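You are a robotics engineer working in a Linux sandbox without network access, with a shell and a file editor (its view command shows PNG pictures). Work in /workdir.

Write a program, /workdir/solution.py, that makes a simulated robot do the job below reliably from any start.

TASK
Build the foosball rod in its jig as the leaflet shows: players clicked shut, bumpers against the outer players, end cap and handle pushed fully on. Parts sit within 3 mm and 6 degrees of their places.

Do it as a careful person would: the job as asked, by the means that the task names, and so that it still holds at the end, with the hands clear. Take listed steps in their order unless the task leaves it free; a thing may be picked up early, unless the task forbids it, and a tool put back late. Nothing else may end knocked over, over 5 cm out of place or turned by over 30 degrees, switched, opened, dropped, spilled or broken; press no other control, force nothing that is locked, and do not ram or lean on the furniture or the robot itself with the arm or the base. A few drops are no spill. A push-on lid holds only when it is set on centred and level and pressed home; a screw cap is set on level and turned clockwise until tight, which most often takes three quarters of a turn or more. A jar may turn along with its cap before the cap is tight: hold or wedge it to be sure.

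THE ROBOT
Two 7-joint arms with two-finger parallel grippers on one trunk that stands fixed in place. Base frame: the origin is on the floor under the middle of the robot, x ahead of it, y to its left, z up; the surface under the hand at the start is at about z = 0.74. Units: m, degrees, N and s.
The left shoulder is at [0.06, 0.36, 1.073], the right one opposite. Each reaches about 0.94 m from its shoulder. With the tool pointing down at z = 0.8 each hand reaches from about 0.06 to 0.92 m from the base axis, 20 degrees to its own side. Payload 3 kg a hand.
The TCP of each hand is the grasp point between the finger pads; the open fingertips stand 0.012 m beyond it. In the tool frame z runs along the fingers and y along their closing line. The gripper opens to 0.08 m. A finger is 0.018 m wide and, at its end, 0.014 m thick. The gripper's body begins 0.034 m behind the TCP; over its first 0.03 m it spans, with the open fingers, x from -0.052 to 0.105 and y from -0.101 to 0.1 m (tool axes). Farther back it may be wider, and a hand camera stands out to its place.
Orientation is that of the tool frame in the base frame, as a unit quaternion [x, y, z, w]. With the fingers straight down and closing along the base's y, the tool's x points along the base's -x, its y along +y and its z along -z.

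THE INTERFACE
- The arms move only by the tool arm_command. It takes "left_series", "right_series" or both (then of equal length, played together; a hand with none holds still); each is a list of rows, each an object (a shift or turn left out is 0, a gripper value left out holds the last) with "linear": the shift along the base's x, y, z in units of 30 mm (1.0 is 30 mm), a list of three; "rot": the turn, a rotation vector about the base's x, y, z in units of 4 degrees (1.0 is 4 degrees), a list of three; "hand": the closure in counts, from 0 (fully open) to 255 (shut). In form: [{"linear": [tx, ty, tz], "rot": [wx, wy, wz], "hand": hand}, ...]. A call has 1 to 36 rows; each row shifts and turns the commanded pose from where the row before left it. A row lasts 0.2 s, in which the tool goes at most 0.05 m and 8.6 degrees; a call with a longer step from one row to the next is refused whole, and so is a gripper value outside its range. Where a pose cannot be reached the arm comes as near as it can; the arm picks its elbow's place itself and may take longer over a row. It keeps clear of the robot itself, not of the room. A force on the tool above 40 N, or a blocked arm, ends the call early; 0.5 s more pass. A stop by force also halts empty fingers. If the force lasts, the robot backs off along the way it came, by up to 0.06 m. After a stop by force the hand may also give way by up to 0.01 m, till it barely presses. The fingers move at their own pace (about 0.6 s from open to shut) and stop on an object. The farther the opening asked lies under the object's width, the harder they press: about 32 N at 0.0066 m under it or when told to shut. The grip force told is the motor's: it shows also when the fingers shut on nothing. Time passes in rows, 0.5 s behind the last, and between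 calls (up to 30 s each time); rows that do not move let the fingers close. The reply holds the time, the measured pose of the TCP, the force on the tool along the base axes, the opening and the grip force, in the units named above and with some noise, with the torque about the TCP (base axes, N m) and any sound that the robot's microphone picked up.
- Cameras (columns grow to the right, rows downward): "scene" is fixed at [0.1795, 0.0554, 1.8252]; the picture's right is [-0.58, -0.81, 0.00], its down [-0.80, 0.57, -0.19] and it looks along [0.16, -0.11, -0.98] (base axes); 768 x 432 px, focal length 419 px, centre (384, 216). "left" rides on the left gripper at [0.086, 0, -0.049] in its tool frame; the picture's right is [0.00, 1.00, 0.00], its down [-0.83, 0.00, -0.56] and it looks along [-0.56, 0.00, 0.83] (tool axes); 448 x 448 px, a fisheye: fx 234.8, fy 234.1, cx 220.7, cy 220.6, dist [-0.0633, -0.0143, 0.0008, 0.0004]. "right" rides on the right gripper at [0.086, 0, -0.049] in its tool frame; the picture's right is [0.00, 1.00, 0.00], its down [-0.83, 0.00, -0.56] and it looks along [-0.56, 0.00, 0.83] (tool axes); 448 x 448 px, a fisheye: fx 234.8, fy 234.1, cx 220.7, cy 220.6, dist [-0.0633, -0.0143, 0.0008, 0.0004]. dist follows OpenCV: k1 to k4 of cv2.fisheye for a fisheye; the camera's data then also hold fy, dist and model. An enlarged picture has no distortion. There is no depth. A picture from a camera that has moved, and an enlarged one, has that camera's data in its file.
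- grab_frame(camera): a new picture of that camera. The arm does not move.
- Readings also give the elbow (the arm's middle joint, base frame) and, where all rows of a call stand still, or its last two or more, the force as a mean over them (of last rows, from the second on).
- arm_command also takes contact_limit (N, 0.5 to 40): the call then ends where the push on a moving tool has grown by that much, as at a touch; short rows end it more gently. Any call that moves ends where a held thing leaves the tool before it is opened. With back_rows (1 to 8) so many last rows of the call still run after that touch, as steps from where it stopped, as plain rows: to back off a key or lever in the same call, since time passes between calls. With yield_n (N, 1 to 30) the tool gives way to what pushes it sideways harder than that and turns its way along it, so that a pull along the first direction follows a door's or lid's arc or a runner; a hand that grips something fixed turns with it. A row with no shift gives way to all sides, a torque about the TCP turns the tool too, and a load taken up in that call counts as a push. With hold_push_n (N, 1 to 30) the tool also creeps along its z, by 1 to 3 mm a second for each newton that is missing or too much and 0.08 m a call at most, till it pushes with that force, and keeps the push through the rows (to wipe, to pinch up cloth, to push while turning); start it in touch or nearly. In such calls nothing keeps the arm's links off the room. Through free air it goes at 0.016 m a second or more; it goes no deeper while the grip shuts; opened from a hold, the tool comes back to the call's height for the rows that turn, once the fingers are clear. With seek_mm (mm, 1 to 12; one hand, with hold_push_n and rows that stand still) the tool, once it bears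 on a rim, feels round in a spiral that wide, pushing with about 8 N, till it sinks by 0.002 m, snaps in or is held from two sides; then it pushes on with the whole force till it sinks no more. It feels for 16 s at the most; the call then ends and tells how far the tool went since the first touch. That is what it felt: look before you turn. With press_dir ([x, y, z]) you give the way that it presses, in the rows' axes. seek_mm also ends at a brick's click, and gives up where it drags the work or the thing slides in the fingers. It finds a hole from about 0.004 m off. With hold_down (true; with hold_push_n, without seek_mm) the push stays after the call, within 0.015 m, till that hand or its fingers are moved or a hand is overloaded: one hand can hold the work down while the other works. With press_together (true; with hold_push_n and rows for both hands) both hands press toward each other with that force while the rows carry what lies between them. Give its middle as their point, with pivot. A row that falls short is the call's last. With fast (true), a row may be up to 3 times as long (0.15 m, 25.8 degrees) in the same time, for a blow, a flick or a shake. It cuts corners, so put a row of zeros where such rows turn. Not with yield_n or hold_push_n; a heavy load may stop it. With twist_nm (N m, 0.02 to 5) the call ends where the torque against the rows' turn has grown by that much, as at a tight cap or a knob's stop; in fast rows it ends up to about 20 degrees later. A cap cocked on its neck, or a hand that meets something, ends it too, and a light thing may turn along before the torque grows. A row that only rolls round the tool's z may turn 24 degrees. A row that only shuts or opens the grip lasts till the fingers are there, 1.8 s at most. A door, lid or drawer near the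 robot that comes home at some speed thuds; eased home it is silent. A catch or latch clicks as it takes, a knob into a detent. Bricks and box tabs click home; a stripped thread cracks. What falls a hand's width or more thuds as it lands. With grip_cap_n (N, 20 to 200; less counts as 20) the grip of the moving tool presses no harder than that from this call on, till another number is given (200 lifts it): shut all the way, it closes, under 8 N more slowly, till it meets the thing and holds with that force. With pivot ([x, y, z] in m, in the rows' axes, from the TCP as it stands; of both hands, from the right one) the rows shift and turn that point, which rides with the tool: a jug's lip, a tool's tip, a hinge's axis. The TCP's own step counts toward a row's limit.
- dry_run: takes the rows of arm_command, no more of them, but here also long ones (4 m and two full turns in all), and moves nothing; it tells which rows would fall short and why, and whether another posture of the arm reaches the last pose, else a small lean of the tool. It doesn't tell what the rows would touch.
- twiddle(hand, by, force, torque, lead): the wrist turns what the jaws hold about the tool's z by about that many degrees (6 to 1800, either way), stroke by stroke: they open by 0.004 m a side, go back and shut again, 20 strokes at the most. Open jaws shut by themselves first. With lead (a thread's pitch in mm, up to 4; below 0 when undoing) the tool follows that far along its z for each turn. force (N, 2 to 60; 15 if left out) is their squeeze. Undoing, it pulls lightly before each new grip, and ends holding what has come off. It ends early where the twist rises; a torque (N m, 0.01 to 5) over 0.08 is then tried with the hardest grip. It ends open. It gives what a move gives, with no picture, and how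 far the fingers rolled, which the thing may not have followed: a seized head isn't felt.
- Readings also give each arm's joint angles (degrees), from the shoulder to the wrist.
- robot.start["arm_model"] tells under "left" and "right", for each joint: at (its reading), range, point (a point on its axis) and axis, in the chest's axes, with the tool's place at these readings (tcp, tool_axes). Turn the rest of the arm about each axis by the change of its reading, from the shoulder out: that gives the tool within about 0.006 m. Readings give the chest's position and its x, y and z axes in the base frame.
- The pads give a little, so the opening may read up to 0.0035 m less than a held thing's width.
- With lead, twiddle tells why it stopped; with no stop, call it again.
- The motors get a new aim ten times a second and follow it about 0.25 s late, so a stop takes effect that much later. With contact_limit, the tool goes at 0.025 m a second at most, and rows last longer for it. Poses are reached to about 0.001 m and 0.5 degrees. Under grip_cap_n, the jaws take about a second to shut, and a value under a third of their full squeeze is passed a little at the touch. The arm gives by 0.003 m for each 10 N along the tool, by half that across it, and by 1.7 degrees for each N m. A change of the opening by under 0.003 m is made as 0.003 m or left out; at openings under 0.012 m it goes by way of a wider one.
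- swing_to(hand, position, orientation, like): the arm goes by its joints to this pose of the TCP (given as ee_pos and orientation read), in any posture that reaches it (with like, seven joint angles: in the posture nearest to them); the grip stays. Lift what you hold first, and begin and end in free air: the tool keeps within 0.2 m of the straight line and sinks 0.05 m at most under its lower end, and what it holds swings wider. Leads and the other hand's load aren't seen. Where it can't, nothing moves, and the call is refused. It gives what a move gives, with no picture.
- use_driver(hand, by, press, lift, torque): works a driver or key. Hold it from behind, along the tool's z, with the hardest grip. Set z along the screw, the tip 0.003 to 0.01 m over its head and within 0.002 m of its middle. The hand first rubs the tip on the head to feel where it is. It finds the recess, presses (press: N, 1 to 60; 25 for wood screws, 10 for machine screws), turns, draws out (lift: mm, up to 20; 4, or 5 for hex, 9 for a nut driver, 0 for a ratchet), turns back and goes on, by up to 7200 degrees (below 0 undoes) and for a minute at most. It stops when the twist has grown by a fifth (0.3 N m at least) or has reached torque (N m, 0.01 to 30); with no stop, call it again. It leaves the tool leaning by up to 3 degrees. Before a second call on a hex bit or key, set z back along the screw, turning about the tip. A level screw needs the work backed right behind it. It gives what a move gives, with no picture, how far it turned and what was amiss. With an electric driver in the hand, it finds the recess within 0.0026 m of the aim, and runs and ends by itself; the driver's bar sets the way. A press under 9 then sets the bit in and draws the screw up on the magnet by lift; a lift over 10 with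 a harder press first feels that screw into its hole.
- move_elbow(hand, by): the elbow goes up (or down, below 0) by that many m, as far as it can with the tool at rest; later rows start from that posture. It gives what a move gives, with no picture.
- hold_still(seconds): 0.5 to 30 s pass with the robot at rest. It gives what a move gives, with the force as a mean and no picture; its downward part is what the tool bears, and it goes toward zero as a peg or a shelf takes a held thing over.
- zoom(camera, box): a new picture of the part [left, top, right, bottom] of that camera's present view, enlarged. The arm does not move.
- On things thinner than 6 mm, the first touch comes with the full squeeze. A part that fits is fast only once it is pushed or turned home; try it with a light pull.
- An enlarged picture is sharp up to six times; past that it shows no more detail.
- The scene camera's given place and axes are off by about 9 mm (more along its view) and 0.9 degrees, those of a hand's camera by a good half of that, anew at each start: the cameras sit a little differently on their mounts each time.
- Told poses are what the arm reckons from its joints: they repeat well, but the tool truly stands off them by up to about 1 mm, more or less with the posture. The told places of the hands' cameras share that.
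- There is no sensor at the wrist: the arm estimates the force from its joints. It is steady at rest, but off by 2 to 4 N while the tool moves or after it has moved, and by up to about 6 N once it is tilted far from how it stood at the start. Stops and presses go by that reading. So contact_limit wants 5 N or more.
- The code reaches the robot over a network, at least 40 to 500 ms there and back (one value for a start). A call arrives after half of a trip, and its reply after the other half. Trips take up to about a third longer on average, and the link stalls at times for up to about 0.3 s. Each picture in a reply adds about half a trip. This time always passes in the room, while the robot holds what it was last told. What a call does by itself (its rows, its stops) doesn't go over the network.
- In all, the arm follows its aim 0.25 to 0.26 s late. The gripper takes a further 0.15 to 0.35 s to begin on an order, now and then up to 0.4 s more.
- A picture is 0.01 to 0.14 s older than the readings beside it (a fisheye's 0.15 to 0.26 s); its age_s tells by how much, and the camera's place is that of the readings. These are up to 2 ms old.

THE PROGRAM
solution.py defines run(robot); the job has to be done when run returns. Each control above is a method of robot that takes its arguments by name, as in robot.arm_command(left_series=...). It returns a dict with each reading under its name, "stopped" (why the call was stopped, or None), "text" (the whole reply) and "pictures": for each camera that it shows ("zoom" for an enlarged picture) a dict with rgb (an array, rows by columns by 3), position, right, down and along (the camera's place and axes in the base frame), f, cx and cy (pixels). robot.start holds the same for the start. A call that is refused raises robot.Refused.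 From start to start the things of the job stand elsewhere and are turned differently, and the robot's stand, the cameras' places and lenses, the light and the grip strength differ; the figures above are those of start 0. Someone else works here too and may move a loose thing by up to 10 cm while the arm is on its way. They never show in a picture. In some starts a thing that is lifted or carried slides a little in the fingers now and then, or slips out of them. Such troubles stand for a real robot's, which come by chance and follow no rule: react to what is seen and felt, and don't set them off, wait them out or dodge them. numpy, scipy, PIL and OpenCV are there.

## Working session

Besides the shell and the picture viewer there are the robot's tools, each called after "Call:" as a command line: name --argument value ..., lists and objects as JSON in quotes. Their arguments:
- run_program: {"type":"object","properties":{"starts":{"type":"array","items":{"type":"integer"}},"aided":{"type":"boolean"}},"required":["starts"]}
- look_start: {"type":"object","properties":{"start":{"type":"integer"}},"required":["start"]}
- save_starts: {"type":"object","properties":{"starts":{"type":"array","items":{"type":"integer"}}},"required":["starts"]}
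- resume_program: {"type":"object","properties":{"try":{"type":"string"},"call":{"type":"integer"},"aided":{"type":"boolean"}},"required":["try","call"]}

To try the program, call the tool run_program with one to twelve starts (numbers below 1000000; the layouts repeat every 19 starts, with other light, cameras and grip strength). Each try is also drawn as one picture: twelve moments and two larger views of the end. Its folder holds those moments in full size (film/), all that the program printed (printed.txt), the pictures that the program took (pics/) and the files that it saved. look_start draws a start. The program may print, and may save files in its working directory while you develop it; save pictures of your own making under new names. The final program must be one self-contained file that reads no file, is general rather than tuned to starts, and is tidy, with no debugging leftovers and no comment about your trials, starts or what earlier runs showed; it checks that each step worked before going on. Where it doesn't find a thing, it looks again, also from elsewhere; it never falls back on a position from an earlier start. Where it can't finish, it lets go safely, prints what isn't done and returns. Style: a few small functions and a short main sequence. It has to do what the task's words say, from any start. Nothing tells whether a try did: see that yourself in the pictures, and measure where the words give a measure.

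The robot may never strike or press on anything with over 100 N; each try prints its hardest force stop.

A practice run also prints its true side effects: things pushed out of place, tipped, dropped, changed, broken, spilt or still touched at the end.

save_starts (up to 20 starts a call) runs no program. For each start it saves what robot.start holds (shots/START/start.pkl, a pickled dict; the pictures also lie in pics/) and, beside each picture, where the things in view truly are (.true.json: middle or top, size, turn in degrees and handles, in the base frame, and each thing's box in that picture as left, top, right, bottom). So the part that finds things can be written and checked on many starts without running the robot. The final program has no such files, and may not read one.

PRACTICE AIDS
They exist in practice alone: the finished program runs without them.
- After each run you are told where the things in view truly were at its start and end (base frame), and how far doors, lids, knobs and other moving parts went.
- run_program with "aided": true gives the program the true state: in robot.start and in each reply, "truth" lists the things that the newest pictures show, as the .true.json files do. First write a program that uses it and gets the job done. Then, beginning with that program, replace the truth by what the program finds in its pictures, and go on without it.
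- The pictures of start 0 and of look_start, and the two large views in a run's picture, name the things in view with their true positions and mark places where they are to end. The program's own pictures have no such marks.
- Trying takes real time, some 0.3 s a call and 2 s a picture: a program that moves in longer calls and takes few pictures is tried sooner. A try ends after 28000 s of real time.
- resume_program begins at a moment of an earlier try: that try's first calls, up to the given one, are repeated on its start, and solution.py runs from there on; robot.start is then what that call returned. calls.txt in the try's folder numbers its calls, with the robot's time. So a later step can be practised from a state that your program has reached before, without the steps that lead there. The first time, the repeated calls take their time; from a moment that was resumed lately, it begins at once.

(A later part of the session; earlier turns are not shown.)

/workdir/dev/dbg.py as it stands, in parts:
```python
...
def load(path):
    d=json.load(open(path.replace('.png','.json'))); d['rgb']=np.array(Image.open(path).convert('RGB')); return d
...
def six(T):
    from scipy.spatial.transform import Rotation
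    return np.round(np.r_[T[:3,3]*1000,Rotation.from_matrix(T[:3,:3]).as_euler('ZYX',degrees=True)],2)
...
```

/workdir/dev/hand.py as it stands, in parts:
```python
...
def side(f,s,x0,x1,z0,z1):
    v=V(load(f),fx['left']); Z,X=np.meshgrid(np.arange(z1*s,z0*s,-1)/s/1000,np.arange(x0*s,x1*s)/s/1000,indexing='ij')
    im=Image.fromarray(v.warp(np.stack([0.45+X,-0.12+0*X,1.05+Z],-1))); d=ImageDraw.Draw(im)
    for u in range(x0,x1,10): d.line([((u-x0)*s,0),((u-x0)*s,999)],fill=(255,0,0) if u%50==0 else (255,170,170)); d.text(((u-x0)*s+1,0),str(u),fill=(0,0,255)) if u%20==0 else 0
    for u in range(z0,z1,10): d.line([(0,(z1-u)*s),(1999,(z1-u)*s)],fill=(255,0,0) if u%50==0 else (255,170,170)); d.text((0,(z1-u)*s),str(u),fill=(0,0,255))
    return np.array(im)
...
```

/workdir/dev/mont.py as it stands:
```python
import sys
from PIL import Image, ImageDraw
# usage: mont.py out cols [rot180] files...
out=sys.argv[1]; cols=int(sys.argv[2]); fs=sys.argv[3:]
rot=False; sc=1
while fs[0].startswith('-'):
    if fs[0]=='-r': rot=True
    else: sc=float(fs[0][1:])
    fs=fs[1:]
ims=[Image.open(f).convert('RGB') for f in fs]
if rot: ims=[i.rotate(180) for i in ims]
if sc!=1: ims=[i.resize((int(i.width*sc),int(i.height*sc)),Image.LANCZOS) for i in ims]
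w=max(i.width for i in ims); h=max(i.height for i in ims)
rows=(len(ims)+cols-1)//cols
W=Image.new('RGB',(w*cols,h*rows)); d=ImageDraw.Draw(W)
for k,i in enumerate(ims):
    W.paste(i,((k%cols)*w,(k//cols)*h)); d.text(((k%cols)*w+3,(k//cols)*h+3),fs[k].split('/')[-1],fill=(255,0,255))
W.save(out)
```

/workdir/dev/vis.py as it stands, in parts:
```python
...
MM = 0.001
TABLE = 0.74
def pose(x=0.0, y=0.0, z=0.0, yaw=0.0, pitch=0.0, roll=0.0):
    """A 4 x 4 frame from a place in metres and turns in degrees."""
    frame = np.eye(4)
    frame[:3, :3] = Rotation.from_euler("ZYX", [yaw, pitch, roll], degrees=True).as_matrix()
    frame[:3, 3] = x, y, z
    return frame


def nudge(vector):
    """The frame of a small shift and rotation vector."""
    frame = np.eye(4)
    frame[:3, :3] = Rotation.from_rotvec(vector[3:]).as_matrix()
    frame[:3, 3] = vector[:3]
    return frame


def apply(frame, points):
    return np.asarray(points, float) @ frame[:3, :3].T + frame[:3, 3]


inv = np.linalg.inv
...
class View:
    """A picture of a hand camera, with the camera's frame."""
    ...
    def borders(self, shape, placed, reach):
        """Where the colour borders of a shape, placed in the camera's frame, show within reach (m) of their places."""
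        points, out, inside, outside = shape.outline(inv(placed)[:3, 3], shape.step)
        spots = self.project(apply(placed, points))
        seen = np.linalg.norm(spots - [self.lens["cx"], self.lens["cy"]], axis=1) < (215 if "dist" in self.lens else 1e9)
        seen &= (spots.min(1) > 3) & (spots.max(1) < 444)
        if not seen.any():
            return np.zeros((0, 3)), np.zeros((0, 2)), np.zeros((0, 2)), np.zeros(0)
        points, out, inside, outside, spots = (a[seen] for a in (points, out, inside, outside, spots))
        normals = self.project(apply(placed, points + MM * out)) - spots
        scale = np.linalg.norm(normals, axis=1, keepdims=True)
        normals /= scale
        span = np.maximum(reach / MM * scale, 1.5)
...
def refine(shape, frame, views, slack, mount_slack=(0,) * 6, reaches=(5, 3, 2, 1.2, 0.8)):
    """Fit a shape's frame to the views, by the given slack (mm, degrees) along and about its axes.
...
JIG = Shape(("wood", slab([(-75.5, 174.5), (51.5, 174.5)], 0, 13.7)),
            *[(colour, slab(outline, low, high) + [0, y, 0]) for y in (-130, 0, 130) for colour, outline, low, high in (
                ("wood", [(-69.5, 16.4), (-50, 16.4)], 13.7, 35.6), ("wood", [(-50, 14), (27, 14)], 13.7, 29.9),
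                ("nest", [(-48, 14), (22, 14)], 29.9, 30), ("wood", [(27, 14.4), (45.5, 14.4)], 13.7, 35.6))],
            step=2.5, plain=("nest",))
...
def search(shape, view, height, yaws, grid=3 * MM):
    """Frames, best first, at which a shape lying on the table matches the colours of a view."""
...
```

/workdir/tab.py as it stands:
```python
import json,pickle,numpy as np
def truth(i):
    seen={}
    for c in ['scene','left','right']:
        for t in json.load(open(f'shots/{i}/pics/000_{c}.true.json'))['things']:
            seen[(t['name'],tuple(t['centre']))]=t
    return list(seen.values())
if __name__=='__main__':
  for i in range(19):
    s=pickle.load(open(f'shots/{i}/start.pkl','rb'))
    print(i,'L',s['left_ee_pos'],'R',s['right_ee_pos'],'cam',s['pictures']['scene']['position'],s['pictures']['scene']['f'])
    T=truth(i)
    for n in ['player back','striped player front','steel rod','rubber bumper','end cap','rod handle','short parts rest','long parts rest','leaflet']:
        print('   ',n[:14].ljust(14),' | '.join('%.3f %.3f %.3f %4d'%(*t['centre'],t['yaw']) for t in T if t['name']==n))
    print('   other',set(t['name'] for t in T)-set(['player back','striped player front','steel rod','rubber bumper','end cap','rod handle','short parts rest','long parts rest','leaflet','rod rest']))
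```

View /workdir/start0/pics/000_scene.png

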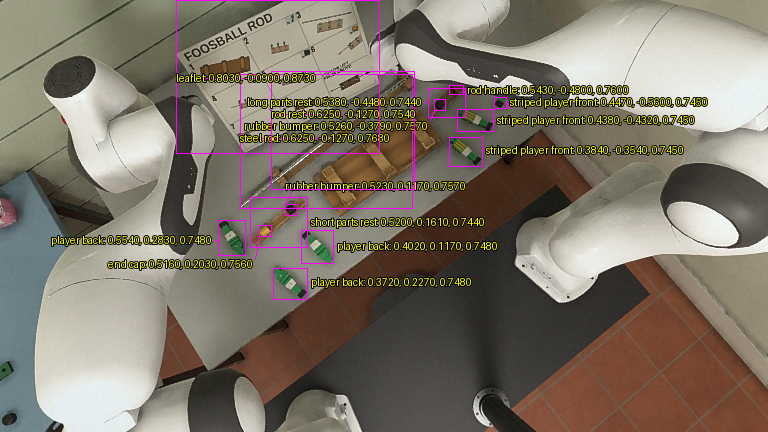

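```bash
cd /workdir && python tab.py | cut -c1-130 | head -230; cat dev/lay.py; python -c "
import pickle,sys
sys.path.insert(0,'dev')
from dbg import *
J=pickle.load(open('dev/jigs.pkl','rb'))
print(type(J))
for k in (J if isinstance(J,dict) else range(len(J))): print(k,six(J[k]))
"
```

```text
0 L [0.6566, 0.2157, 1.0549] R [0.532, -0.2715, 1.0919] cam [0.1795 0.0554 1.8252] 419.2
    player back    0.372 0.227 0.748  -76 | 0.554 0.283 0.748   89 | 0.402 0.117 0.748   98
    striped player 0.438 -0.432 0.745  -66 | 0.384 -0.354 0.745  -79 | 0.447 -0.560 0.745 -161
    steel rod      0.625 -0.127 0.768    3
    rubber bumper  0.523 0.117 0.757   95 | 0.526 -0.379 0.757    9
    end cap        0.516 0.203 0.756  -85
    rod handle     0.543 -0.480 0.760  100
    short parts re 0.520 0.161 0.744  -85
    long parts res 0.538 -0.448 0.744  -81
    leaflet        0.803 -0.090 0.873  -97
   other {'lid'}
1 L [0.5763, 0.3045, 1.0808] R [0.6533, -0.1709, 1.0853] cam [0.1222 0.0682 1.847 ] 593.5
    player back    0.378 0.046 0.748  143 | 0.386 0.305 0.748   97 | 0.410 0.471 0.748  155
    striped player 0.390 -0.416 0.745   56 | 0.400 -0.274 0.745  -20 | 0.353 -0.123 0.745 -150
    steel rod      0.629 0.095 0.768   -4
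    rubber bumper  0.538 0.308 0.757  113 | 0.539 -0.303 0.757   -3
    end cap        0.504 0.388 0.756  -67
    rod handle     0.533 -0.405 0.760   88
    short parts re 0.521 0.349 0.744  -67
    long parts res 0.535 -0.373 0.744  -93
    leaflet        0.793 -0.062 0.873  -88
   other set()
2 L [0.5214, 0.0317, 1.0432] R [0.5095, -0.4663, 1.0906] cam [ 0.0304 -0.1215  1.8136] 539.4
    player back    0.334 -0.019 0.748   43 | 0.352 0.100 0.748  -82 | 0.366 0.190 0.748   30
    striped player 0.339 -0.433 0.745  121 | 0.364 -0.519 0.745  -92 | 0.458 -0.688 0.745   -5
    steel rod      0.624 -0.260 0.768    3
    rubber bumper  0.518 0.070 0.757   95 | 0.467 -0.442 0.757   10
    end cap        0.511 0.157 0.756  -85
    rod handle     0.486 -0.543 0.760  101
    short parts re 0.515 0.115 0.744  -85
    long parts res 0.480 -0.511 0.744  -80
    leaflet        0.800 -0.220 0.873  -90
   other set()
3 L [0.5766, 0.1984, 1.0026] R [0.5412, -0.2444, 1.0844] cam [ 0.1989 -0.1376  1.9425] 555.9
    player back    0.331 -0.052 0.748  -60 | 0.320 0.244 0.748  -57 | 0.428 0.463 0.748 -173
    striped player 0.309 -0.197 0.745   11 | 0.358 -0.554 0.745  135 | 0.345 -0.326 0.745 -134
    steel rod      0.596 -0.125 0.768    8
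    rubber bumper  0.497 0.182 0.757   94 | 0.498 -0.320 0.757    2
    end cap        0.492 0.269 0.756  -86
    rod handle     0.503 -0.422 0.760   93
    short parts re 0.494 0.227 0.744  -86
    long parts res 0.502 -0.390 0.744  -88
    leaflet        0.801 -0.069 0.873  -87
   other set()
4 L [0.5196, 0.0784, 0.9935] R [0.4642, -0.3373, 1.0302] cam [-0.271   0.2767  1.5152] 593.5
    player back    0.370 -0.124 0.748   34 | 0.429 0.223 0.748  -74 | 0.359 0.062 0.748  152
    striped player 0.408 -0.325 0.745  128 | 0.395 -0.551 0.745   48 | 0.496 -0.394 0.745 -175
    steel rod      0.622 0.019 0.768    2
    rubber bumper  0.534 0.211 0.757   83 | 0.554 -0.298 0.757    3
    end cap        0.544 0.298 0.756  -97
    rod handle     0.560 -0.400 0.760   95
    short parts re 0.539 0.256 0.744  -97
    long parts res 0.559 -0.368 0.744  -87
    leaflet        0.827 -0.129 0.873  -76
   other set()
5 L [0.5907, 0.2465, 1.0902] R [0.5204, -0.2643, 0.9913] cam [0.1292 1.1158 1.39  ] 593.5
    player back    0.487 0.002 0.748  -19 | 0.473 0.224 0.748    2 | 0.531 0.384 0.748   14
    striped player 0.463 -0.160 0.745 -139 | 0.475 -0.560 0.745  150 | 0.492 -0.409 0.745 -178
    steel rod      0.717 -0.071 0.768    0
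    rubber bumper  0.646 0.153 0.757   90 | 0.608 -0.334 0.757  -17
    end cap        0.645 0.239 0.756  -90
    rod handle     0.580 -0.433 0.760   75
    short parts re 0.645 0.198 0.744  -90
    long parts res 0.589 -0.401 0.744 -107
    leaflet        0.915 -0.133 0.873  -97
   other set()
6 L [0.4069, 0.0527, 1.0734] R [0.46, -0.3757, 1.0535] cam [-0.0658 -0.7702  1.5395] 444.4
    player back    0.264 -0.189 0.748  135 | 0.369 0.103 0.748  -36 | 0.366 0.269 0.748    7
    striped player 0.304 -0.623 0.745   97 | 0.622 -0.411 0.745 -164 | 0.299 -0.352 0.745 -103
    steel rod      0.527 -0.118 0.768    0
    rubber bumper  0.462 0.082 0.757   94 | 0.425 -0.441 0.757   12
    end cap        0.457 0.169 0.756  -86
    rod handle     0.446 -0.541 0.760  103
    short parts re 0.460 0.127 0.744  -86
    long parts res 0.440 -0.509 0.744  -78
    leaflet        0.691 -0.049 0.873  -87
   other set()
7 L [0.5591, 0.4006, 1.0723] R [0.4785, -0.0808, 1.0594] cam [ 0.21   -0.1564  1.897 ] 547.5
    player back    0.448 0.293 0.748   35 | 0.341 0.303 0.748  146 | 0.501 0.482 0.748   -8
    striped player 0.400 -0.203 0.745   21 | 0.425 -0.477 0.745  -91 | 0.462 -0.334 0.745   -9
    steel rod      0.649 0.053 0.768   -3
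    rubber bumper  0.572 0.292 0.757   88 | 0.580 -0.226 0.757   -7
    end cap        0.574 0.379 0.756  -92
    rod handle     0.570 -0.328 0.760   85
    short parts re 0.573 0.337 0.744  -92
    long parts res 0.574 -0.295 0.744  -97
    leaflet        0.806 -0.101 0.873  -88
   other set()
8 L [0.521, 0.2237, 1.0169] R [0.6021, -0.2623, 1.0403] cam [-0.0188  0.0942  1.8054] 565.7
    player back    0.266 -0.019 0.748 -121 | 0.391 0.464 0.748   87 | 0.272 0.170 0.748  173
    striped player 0.347 -0.239 0.745  110 | 0.554 -0.301 0.745  177 | 0.332 -0.363 0.745 -115
    steel rod      0.521 0.020 0.768   -1
    rubber bumper  0.347 0.250 0.757   77 | 0.453 -0.228 0.757    2
    end cap        0.367 0.334 0.756 -103
    rod handle     0.457 -0.331 0.760   93
    short parts re 0.357 0.294 0.744 -103
    long parts res 0.456 -0.298 0.744  -88
    leaflet        0.698 0.032 0.873  -94
   other {'pencil'}
9 L [0.5486, 0.2011, 1.0645] R [0.5483, -0.2647, 1.0224] cam [ 0.1054 -0.8003  1.583 ] 495.9
    player back    0.363 0.112 0.748 -150 | 0.432 0.319 0.748   62 | 0.290 0.110 0.748    2
    striped player 0.348 -0.386 0.745  147 | 0.324 -0.189 0.745   23 | 0.448 -0.588 0.745    1
    steel rod      0.568 -0.051 0.768   -1
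    rubber bumper  0.451 0.107 0.757   83 | 0.584 -0.452 0.757  -27
    end cap        0.463 0.193 0.756  -97
    rod handle     0.538 -0.544 0.760   64
    short parts re 0.457 0.152 0.744  -97
    long parts res 0.553 -0.515 0.744 -117
    leaflet        0.793 -0.252 0.873 -103
   other {'lid'}
10 L [0.5852, 0.2416, 1.0706] R [0.5893, -0.2577, 1.0646] cam [-0.0021 -0.0292  1.8153] 537.2
    player back    0.314 0.089 0.748  -51 | 0.582 0.336 0.748  123 | 0.595 0.161 0.748  -18
    striped player 0.328 -0.242 0.745 -164 | 0.331 -0.404 0.745   96 | 0.365 -0.540 0.745  -49
    steel rod      0.623 -0.180 0.768    4
    rubber bumper  0.463 0.176 0.757   83 | 0.486 -0.327 0.757    5
    end cap        0.473 0.262 0.756  -97
    rod handle     0.496 -0.429 0.760   97
    short parts re 0.468 0.220 0.744  -97
    long parts res 0.493 -0.397 0.744  -85
    leaflet        0.793 -0.030 0.873  -89
   other {'lid'}
11 L [0.527, 0.0232, 1.0928] R [0.4024, -0.4093, 1.0601] cam [0.4244 0.9406 1.5603] 593.5
    player back    0.386 -0.246 0.748   40 | 0.381 -0.074 0.748    4 | 0.649 0.119 0.748  134
    striped player 0.440 -0.470 0.745 -131 | 0.399 -0.652 0.745 -107 | 0.770 -0.448 0.745  -93
    steel rod      0.660 -0.206 0.768    4
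    rubber bumper  0.504 0.119 0.757  109 | 0.553 -0.434 0.757   -6
    end cap        0.475 0.201 0.756  -71
    rod handle     0.542 -0.536 0.760   85
    short parts re 0.489 0.161 0.744  -71
    long parts res 0.546 -0.504 0.744  -96
    leaflet        0.859 -0.093 0.873 -101
   other set()
12 L [0.5687, 0.1343, 0.9932] R [0.5073, -0.3079, 1.0805] cam [ 0.1544 -0.2383  1.8458] 588.3
    player back    0.352 0.152 0.748   31 | 0.440 0.152 0.748  164 | 0.477 0.300 0.748  -34
    striped player 0.683 -0.455 0.745  -38 | 0.340 -0.367 0.745   64 | 0.349 -0.523 0.745 -157
    steel rod      0.587 -0.181 0.768   -2
    rubber bumper  0.507 0.085 0.757   93 | 0.477 -0.446 0.757   -4
    end cap        0.502 0.172 0.756  -87
    rod handle     0.471 -0.548 0.760   87
    short parts re 0.505 0.130 0.744  -87
    long parts res 0.473 -0.516 0.744  -94
    leaflet        0.801 -0.151 0.873 -110
   other {'lid'}
13 L [0.4291, 0.2826, 1.0036] R [0.5297, -0.1058, 1.0589] cam [-0.0125  0.5847  1.9587] 593.5
    player back    0.511 0.432 0.748 -146 | 0.479 0.109 0.748   12 | 0.495 0.271 0.748 -145
    striped player 0.466 -0.358 0.745    5 | 0.494 -0.127 0.745 -175 | 0.678 -0.399 0.745 -157
    steel rod      0.766 -0.041 0.768   -6
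    rubber bumper  0.622 0.242 0.757   91 | 0.529 -0.337 0.757   23
    end cap        0.620 0.329 0.756  -89
    rod handle     0.571 -0.431 0.760  115
    short parts re 0.621 0.287 0.744  -89
    long parts res 0.558 -0.401 0.744  -67
    leaflet        
   other set()
14 L [0.5806, 0.1154, 1.0905] R [0.5209, -0.2773, 0.992] cam [ 0.0579 -0.4515  2.1351] 593.5
    player back    0.558 0.305 0.748   13 | 0.739 0.170 0.748  101 | 0.410 -0.100 0.748   32
    striped player 0.451 -0.434 0.745   71 | 0.726 -0.439 0.745  -24 | 0.466 -0.598 0.745  137
    steel rod      0.728 -0.100 0.768    2
    rubber bumper  0.514 0.105 0.757   72 | 0.609 -0.412 0.757   -3
    end cap        0.540 0.188 0.756 -108
    rod handle     0.604 -0.514 0.760   88
    short parts re 0.528 0.148 0.744 -108
    long parts res 0.606 -0.482 0.744  -93
    leaflet        0.917 -0.188 0.873  -88
   other set()
15 L [0.5644, 0.0083, 1.0967] R [0.4363, -0.3921, 1.0104] cam [ 0.0952 -0.2977  1.8619] 540.4
    player back    0.318 -0.138 0.748  153 | 0.342 0.073 0.748   45 | 0.603 0.208 0.748  -50
    striped player 0.317 -0.262 0.745 -144 | 0.452 -0.682 0.745  -35 | 0.603 -0.520 0.745   85
    steel rod      0.577 -0.085 0.768    1
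    rubber bumper  0.435 0.096 0.757   87 | 0.483 -0.435 0.757    3
    end cap        0.440 0.183 0.756  -93
    rod handle     0.490 -0.537 0.760   95
    short parts re 0.438 0.141 0.744  -93
    long parts res 0.488 -0.505 0.744  -87
    leaflet        0.782 -0.129 0.873  -76
   other set()
16 L [0.5268, 0.1898, 1.0497] R [0.4637, -0.2687, 1.0145] cam [ 0.2378 -0.3157  2.195 ] 593.5
    player back    0.423 0.072 0.748  109 | 0.717 0.162 0.748  115 | 0.488 0.321 0.748  -77
    striped player 0.412 -0.224 0.745   50 | 0.479 -0.407 0.745  -84 | 0.463 -0.561 0.745   -1
    steel rod      0.703 -0.185 0.768   -2
    rubber bumper  0.539 0.088 0.757  101 | 0.597 -0.414 0.757   -1
    end cap        0.523 0.174 0.756  -79
    rod handle     0.596 -0.517 0.760   90
    short parts re 0.531 0.132 0.744  -79
    long parts res 0.597 -0.484 0.744  -91
    leaflet        
   other set()
17 L [0.539, 0.0957, 1.0162] R [0.4391, -0.2827, 1.0304] cam [ 0.2195 -0.8487  1.4641] 498.2
    player back    0.436 -0.017 0.748   45 | 0.442 0.297 0.748   60 | 0.506 0.119 0.748 -116
    striped player 0.427 -0.294 0.745   81 | 0.450 -0.396 0.745  -47 | 0.516 -0.538 0.745  -29
    steel rod      0.680 -0.188 0.768   -1
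    rubber bumper  0.624 0.132 0.757   96 | 0.605 -0.409 0.757    5
    end cap        0.615 0.218 0.756  -84
    rod handle     0.615 -0.511 0.760   97
    short parts re 0.620 0.177 0.744  -84
    long parts res 0.612 -0.479 0.744  -85
    leaflet        
   other set()
18 L [0.6176, 0.1663, 1.0585] R [0.4678, -0.269, 1.0276] cam [ 0.1245 -0.7586  1.9756] 525.0
    player back    0.442 0.089 0.748   52 | 0.590 0.313 0.748  -47 | 0.783 0.215 0.748  153
    striped player 0.496 -0.323 0.745  174 | 0.494 -0.540 0.745  139 | 0.486 -0.169 0.745  -11
    steel rod      0.747 -0.087 0.768   -5
    rubber bumper  0.564 0.090 0.757   65 | 0.589 -0.394 0.757   12
    end cap        0.601 0.168 0.756 -115
    rod handle     0.611 -0.494 0.760  103
    short parts re 0.583 0.131 0.744 -115
    long parts res 0.605 -0.463 0.744  -78
    leaflet        
   other set()
from dbg import *
from vis import *
import vis as S, sys, os, time
sys.path.insert(0,'/workdir'); os.chdir('/workdir')
from tab import truth
J={}
ims=[]
for i in range(19):
    s=pickle.load(open(f'shots/{i}/start.pkl','rb'))
    best=[]
    for h in ('left','right'):
        v=View(s['pictures'][h],np.eye(4)); t=time.time()
        c=search(JIG,v,TABLE+0.018,np.arange(-21,22,3),5*MM)
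        if c:
            T,q,_=refine(JIG,c[0][0],[v],[20,20,5,.01,.01,3],reaches=(10,6,4,2,1.5)); best.append((q*c[0][1],q,c[0][1],T))
    best.sort(key=lambda b:-b[0]); J[i]=best[0][3]
    print(i,[(round(b[1],2),round(b[2],2),six(b[3])[[0,1,3]].tolist()) for b in best])
    im=np.full((270,450,3),230,np.uint8)
    def poly(T,hx,hy,col,fill=True):
        p=apply(T,[[hx,hy,0],[-hx,hy,0],[-hx,-hy,0],[hx,-hy,0]]); u=np.c_[(0.58-p[:,1])*330,(1.0-p[:,0])*330]
        (cv2.fillPoly(im,[(u*8).astype(int)],col,cv2.LINE_AA,3) if fill else cv2.polylines(im,[(u*8).astype(int)],True,col,1,cv2.LINE_AA,3))
    poly(J[i]@pose(-.012),.0635,.1745,(190,140,80))
    cols={'player back':(0,160,0),'striped player front':(140,170,0),'rubber bumper':(0,0,0),'end cap':(255,190,0),'rod handle':(150,50,30),'steel rod':(120,120,120),'leaflet':(255,255,255)}
    for t in sorted(truth(i),key=lambda t:t['centre'][2]):
        n=t['name']; T=pose(*t['centre'],t['yaw']); sz=t['size']
        if n=='steel rod': poly(T,.006,.342,cols[n])
        elif n=='rod handle': poly(T,.0475,.015,cols[n])
        else: poly(T,sz[0]/2,sz[1]/2,cols.get(n,(200,160,100)))
    poly(J[i],.006,.342,(255,0,0),False)
    cv2.putText(im,str(i),(5,20),0,.7,(0,0,0),2); ims.append(im)
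pickle.dump(J,open('dev/jigs.pkl','wb'))
save(ims,4)
<class 'dict'>
0 [ 508.12 -147.89  743.53   -0.11    0.      0.  ]
1 [509.34   7.98 735.06   0.34   0.     0.  ]
2 [ 456.59 -205.64  739.02    0.69    0.     -0.  ]
3 [467.55 -41.38 732.51   0.02   0.     0.  ]
4 [502.8  -48.41 749.11   0.23   0.    -0.  ]
5 [602.31 -96.43 745.08  -0.43   0.     0.  ]
6 [ 410.09 -149.82  741.92   -0.33    0.     -0.  ]
7 [505.72   0.49 746.72  -0.11   0.    -0.  ]
8 [404.32  28.42 744.23   0.39   0.    -0.  ]
9 [ 453.31 -151.8   740.29   -0.38    0.     -0.  ]
10 [ 468.67 -104.85  735.12   -0.58   -0.      0.  ]
11 [ 513.05 -196.76  728.42   -0.31    0.      0.  ]
12 [ 458.28 -151.68  743.35   -0.3     0.     -0.  ]
13 [612.05 -54.69 742.14   0.43   0.    -0.  ]
14 [ 560.33 -150.48  735.52   -0.49    0.      0.  ]
15 [ 470.02 -203.73  732.16   -0.55    0.      0.  ]
16 [ 565.8  -143.62  741.17   -0.18    0.      0.  ]
17 [ 563.95 -145.23  738.95   -0.12    0.      0.  ]
18 [ 613.59 -152.23  733.51    0.29    0.     -0.  ]
```

```bash
cd /workdir/dev && python lay.py >/dev/null; cp ../pics/m.png ../pics/layouts.png; cat ../shots/0/pics/000_left.true.json | head -c 1500
```

```text
{"time_s": 0.0, "things": [{"name": "player back", "centre": [0.372, 0.227, 0.748], "size": [0.03, 0.104, 0.016], "yaw": -76.0, "tilt": 0, "foot_top_z": [0.74, 0.756], "box": [218, -18, 245, 9]}, {"name": "player back", "centre": [0.554, 0.283, 0.748], "size": [0.03, 0.104, 0.016], "yaw": 89.0, "tilt": 0, "foot_top_z": [0.74, 0.756], "box": [251, 46, 285, 112]}, {"name": "player back", "centre": [0.402, 0.117, 0.748], "size": [0.03, 0.104, 0.016], "yaw": 98.0, "tilt": 0, "foot_top_z": [0.74, 0.756], "box": [123, -15, 182, 36]}, {"name": "steel rod", "centre": [0.625, -0.127, 0.768], "size": [0.017, 0.017, 0.684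], "yaw": 3.0, "tilt": 90, "foot_top_z": [0.759, 0.777], "box": [-16, 104, 221, 181]}, {"name": "rubber bumper", "centre": [0.523, 0.117, 0.757], "size": [0.024, 0.024, 0.022], "yaw": 95.0, "tilt": 90, "foot_top_z": [0.745, 0.769], "box": [140, 54, 164, 72]}, {"name": "rubber bumper", "centre": [0.526, -0.379, 0.757], "size": [0.024, 0.024, 0.022], "yaw": 9.0, "tilt": 90, "foot_top_z": [0.744, 0.77]}, {"name": "end cap", "centre": [0.516, 0.203, 0.756], "size": [0.021, 0.021, 0.024], "yaw": -85.0, "tilt": 89, "foot_top_z": [0.745, 0.766], "box": [202, 47, 221, 60]}, {"name": "striped player front", "centre": [0.438, -0.432, 0.745], "size": [0.03, 0.104, 0.011], "yaw": -66.0, "tilt": 0, "foot_top_z": [0.74, 0.751]}, {"name": "striped player front", "centre": [0.384, -0.354, 0.745], "size": [0.03, 0.104, 0.011], "yaw": -79.0, "tilt": 0, "foot_top_z": [0.74, 0.751]}, {"nam
```

View /workdir/pics/layouts.png

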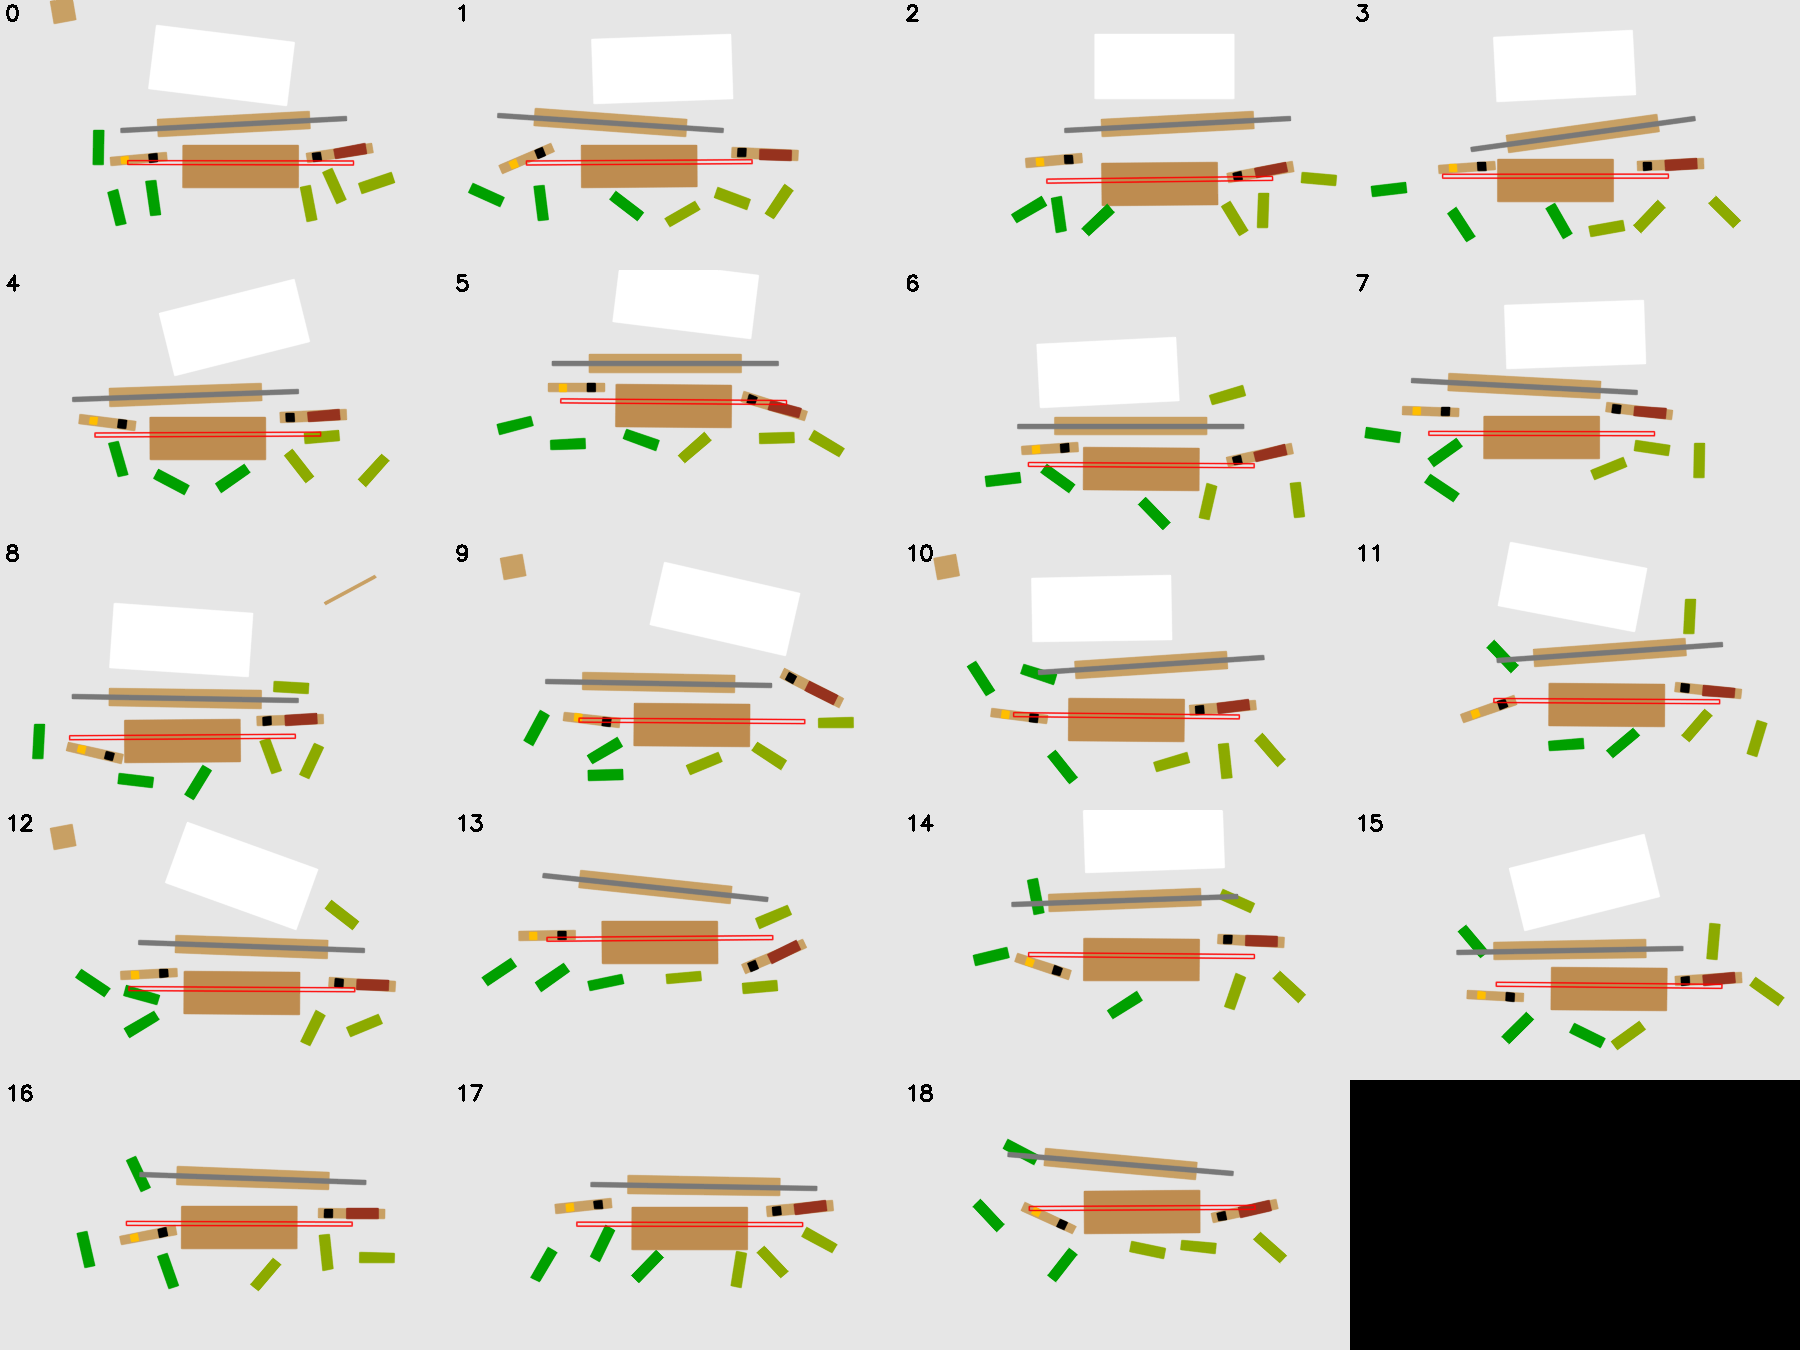

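```bash
cd /workdir && python dev/mont.py pics/m.png 4 shots/{1,5,9,13,14,17}/pics/000_{left,right}.png
```

```text
(no output)
```

View /workdir/pics/m.png

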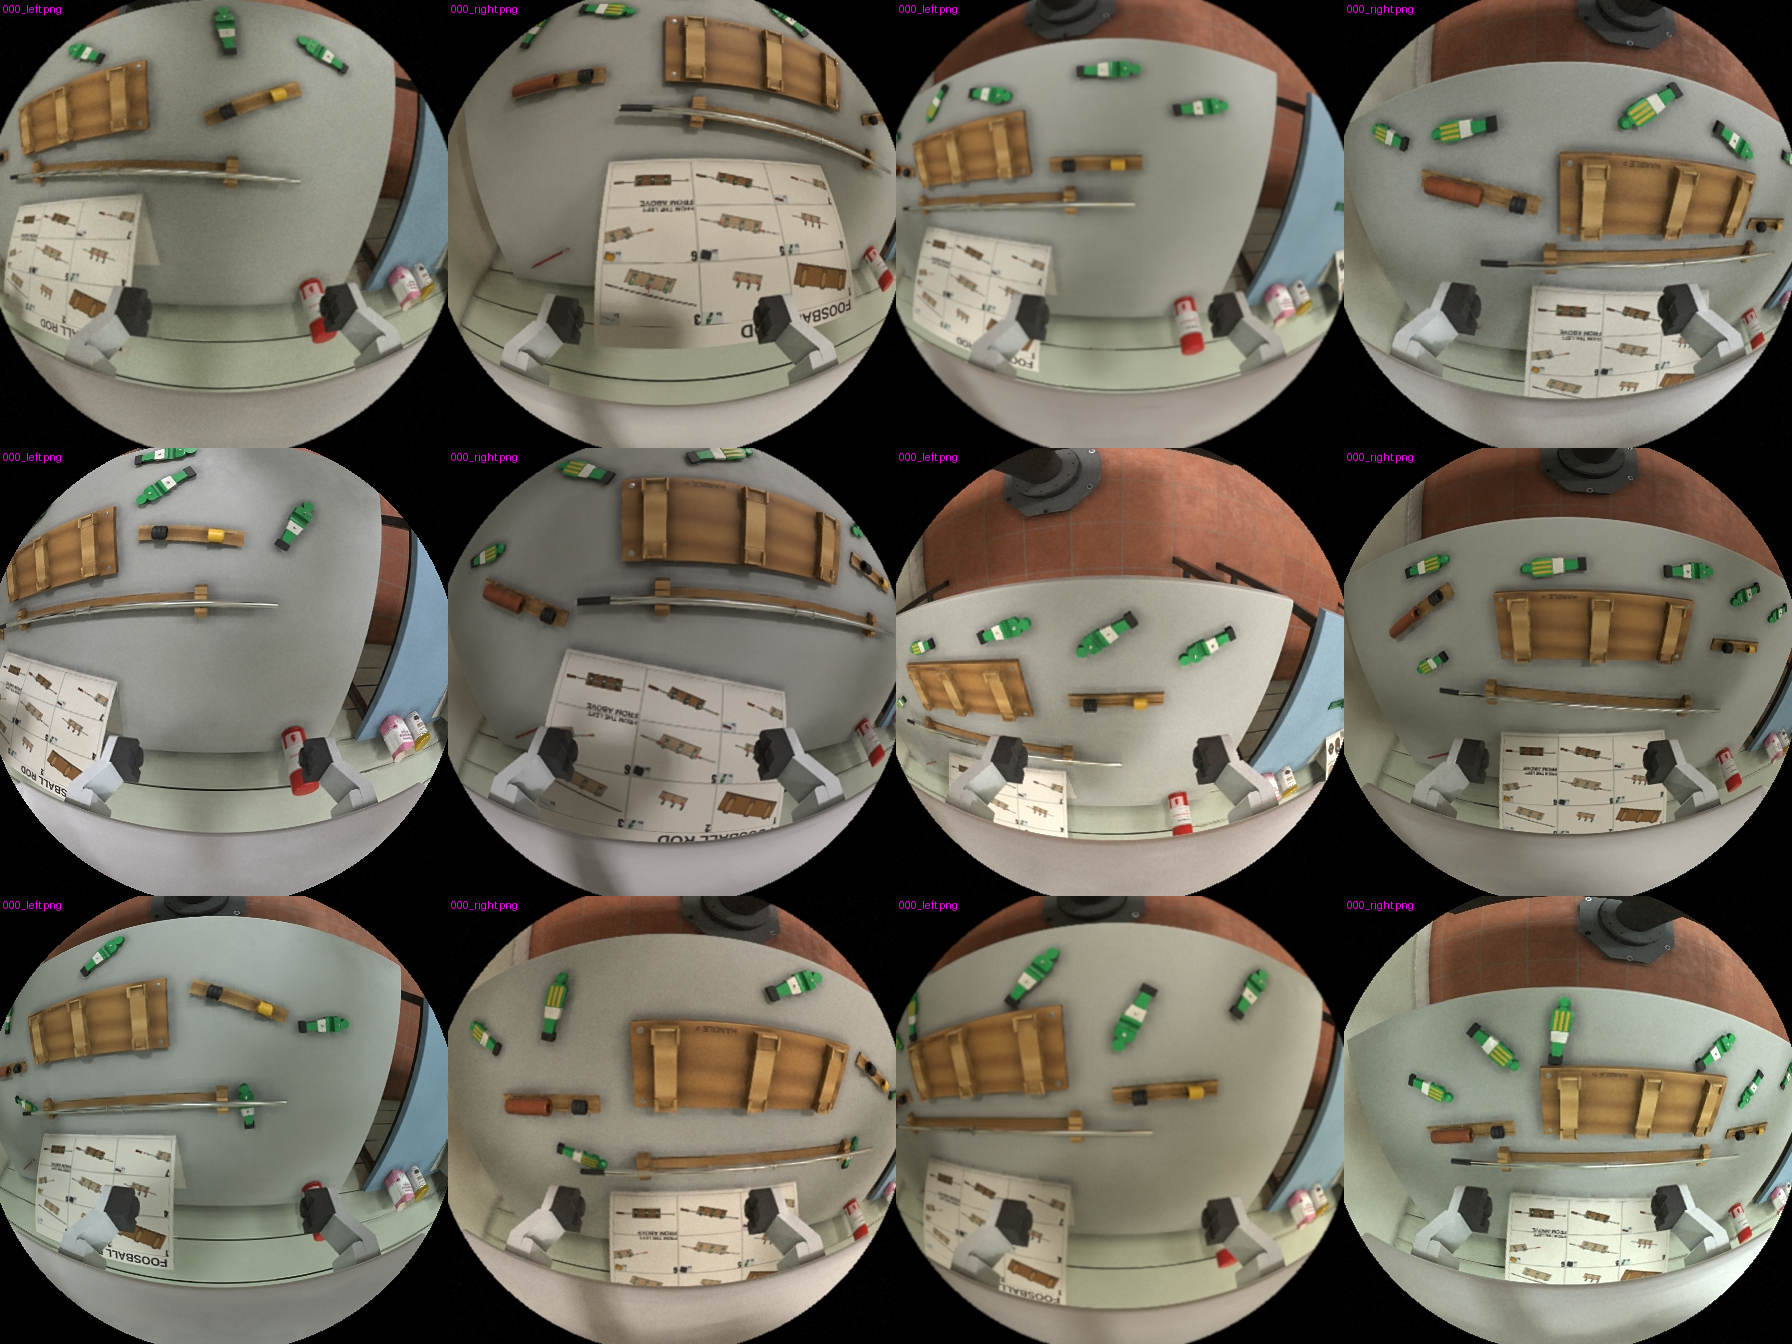

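```bash
cd /workdir && sed -i '/if "dist" not in lens/d; s/ < (215 if "dist" in self.lens else 1e9)/ < 215/; /seen &= (spots.min(1) > 3)/d' dev/vis.py && cat > dev/arm.py <<'EOF'


class Unfinished(Exception):
    """A step could not be done."""


def numbers(frame):
    """Place and yaw, pitch and roll of a frame."""
    return np.concatenate([frame[:3, 3], Rotation.from_matrix(frame[:3, :3]).as_euler("ZYX", degrees=True)])


def lifted(frame, by):
    return pose(z=by) @ frame


def at_height(frame, height):
    return lifted(frame, height - frame[2, 3])


def gap(one, other):
    """Distance (mm) and angle (degrees) between two frames."""
    between = inv(one) @ other
    return np.linalg.norm(between[:3, 3]) / MM, np.degrees(Rotation.from_matrix(between[:3, :3]).magnitude())


class Link:
    """Calls the robot and keeps its newest readings."""

    def __init__(self, robot):
        self.robot, self.reading = robot, dict(robot.start)

    def call(self, control, **arguments):
        reply = getattr(self.robot, control)(**arguments)
        self.reading.update(reply)
        return reply

    def play(self, series, **options):
        """Play rows for one or both arms. Returns why they were stopped, or None."""
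        for first in range(0, max(map(len, series.values())), 36):
            rows = {arm.side + "_series": rows[first:first + 36] for arm, rows in series.items()}
            stopped = self.call("arm_command", **rows, **options)["stopped"]
            if stopped:
                return stopped
        return None


class Arm:
    """An arm. Its frame lies at the TCP, with z up the hand and the camera behind it on the -x side."""

    def __init__(self, link, side):
        self.link, self.side, self.sign = link, side, 1 if side == "left" else -1
        self.mount = np.eye(4)

    def read(self, name):
        return np.array(self.link.reading[f"{self.side}_{name}"])

    @property
    def frame(self):
        turn = Rotation.from_quat(self.read("orientation")).as_rotvec()
        return nudge([*self.read("ee_pos"), *turn]) @ pose(pitch=180)

    def twist(self, frame):
        """How far the wrist is turned from the middle of its range."""
        x, y, _, yaw, _, _ = numbers(frame)
        return (yaw - np.degrees(np.arctan2(y - 0.36 * self.sign, x - 0.06)) + 45 * self.sign + 180) % 360 - 180

    def steps(self, start, end, step):
        """Frames along the way between two frames, turning the way that the wrist can."""
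        first, last = numbers(start), numbers(end)
        turn = self.twist(end) - self.twist(start)
        last[3] = first[3] + turn + (last[3] - first[3] - turn + 180) % 360 - 180
        count = int(max(np.linalg.norm((last - first)[:3]) / step, np.linalg.norm((last - first)[3:]) / 8)) + 1
        return [pose(*(first + (last - first) * k / count)) for k in range(1, count + 1)]

    def rows(self, frames):
        return [{"linear": ((b[:3, 3] - a[:3, 3]) / 0.03).tolist(),
                 "rot": (Rotation.from_matrix(b[:3, :3] @ a[:3, :3].T).as_rotvec(degrees=True) / 4).tolist()}
                for a, b in zip([self.frame, *frames], frames)]

    def move(self, *targets, step=0.04, **options):
        frames = [f for start, end in zip([self.frame, *targets], targets) for f in self.steps(start, end, step)]
        return self.link.play({self: self.rows(frames)}, **options)

    def settle(self, target, within=0.3):
        """Go to a frame and correct what the arm falls short of it."""
        for _ in range(5):
            distance, angle = gap(self.frame, target)
            if distance < within and angle < within or self.move(target, step=0.02):
                break

    def grip(self, width, **options):
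        self.link.play({self: [{"hand": 255 * (1 - width / 0.08)}]}, **options)

    def look(self):
        return View(self.link.call("grab_frame", camera=self.side)["pictures"][self.side], self.mount)


def gaze(point, distance, yaw=0.0, pitch=0.0):
    """The hand's frame that puts a point on the camera's axis."""
    return pose(*point, yaw, pitch) @ pose(0.086 - 0.56 * distance, 0, 0.83 * distance - 0.049)
EOF
cat > dev/exp1.py <<'EOF'


def find_jig(views):
    found = [(score, frame, view) for view in views for frame, score in search(JIG, view, TABLE + 0.018, range(-21, 22, 3), 5 * MM)[:1]]
    _, frame, view = max(found, key=lambda f: f[0])
    return refine(JIG, frame, [view], (20, 20, 3, 0, 0, 3), reaches=(10, 6, 4, 2, 1.5))[:2]


def park(arm, jig):
    return pose(0.42, np.clip(jig[1, 3] + 0.5 * arm.sign, -0.6, 0.6), 0.98)


def calibrate(arm, jig):
    views = []
    for y, distance, yaw, pitch in ((0.13, 0.2, -150, 15), (0.1, 0.24, -85, 0), (-0.12, 0.2, -60, 30), (-0.1, 0.19, 0, 0), (0, 0.28, 0, 30), (0.12, 0.19, 40, 10)):
        target = gaze(apply(jig, [-0.01, y * arm.sign, 0.025]), distance, yaw * arm.sign, pitch)
        print(arm.move(target), gap(arm.frame, target))
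        views.append(arm.look())
    for reaches in ((12, 9, 6, 4, 3), (3, 2, 1.2, 0.8)):
        jig, share, mount = refine(JIG, jig, views, (20, 20, 3, 0, 0, 3), (5, 5, 5, 0.6, 0.6, 0.6), reaches)
        arm.mount = arm.mount @ mount
        for view in views:
            view.frame = view.frame @ mount
    print(arm.side, numbers(jig).round(4), share, numbers(arm.mount).round(4))
    return jig, views


def run(robot):
    import pickle
    link = Link(robot)
    left, right = Arm(link, "left"), Arm(link, "right")
    jig, share = find_jig([View(robot.start["pictures"][s], np.eye(4)) for s in ("left", "right")])
    print(numbers(jig), share)
    out = {}
    right.move(park(right, jig))
    for arm in (left, right):
        j, views = calibrate(arm, jig)
        for y in (0.18, 0.45):
            target = gaze(apply(jig, [0.03, y * arm.sign, 0]), 0.34, 0, 17)
            print(arm.move(target), gap(arm.frame, target))
            views.append(arm.look())
        out[arm.side] = (j, arm.mount, [v.lens for v in views])
        arm.move(park(arm, jig))
    pickle.dump(out, open("survey.pkl", "wb"))
EOF
cat dev/vis.py dev/arm.py dev/exp1.py > solution.py
```

```text
(no output)
```

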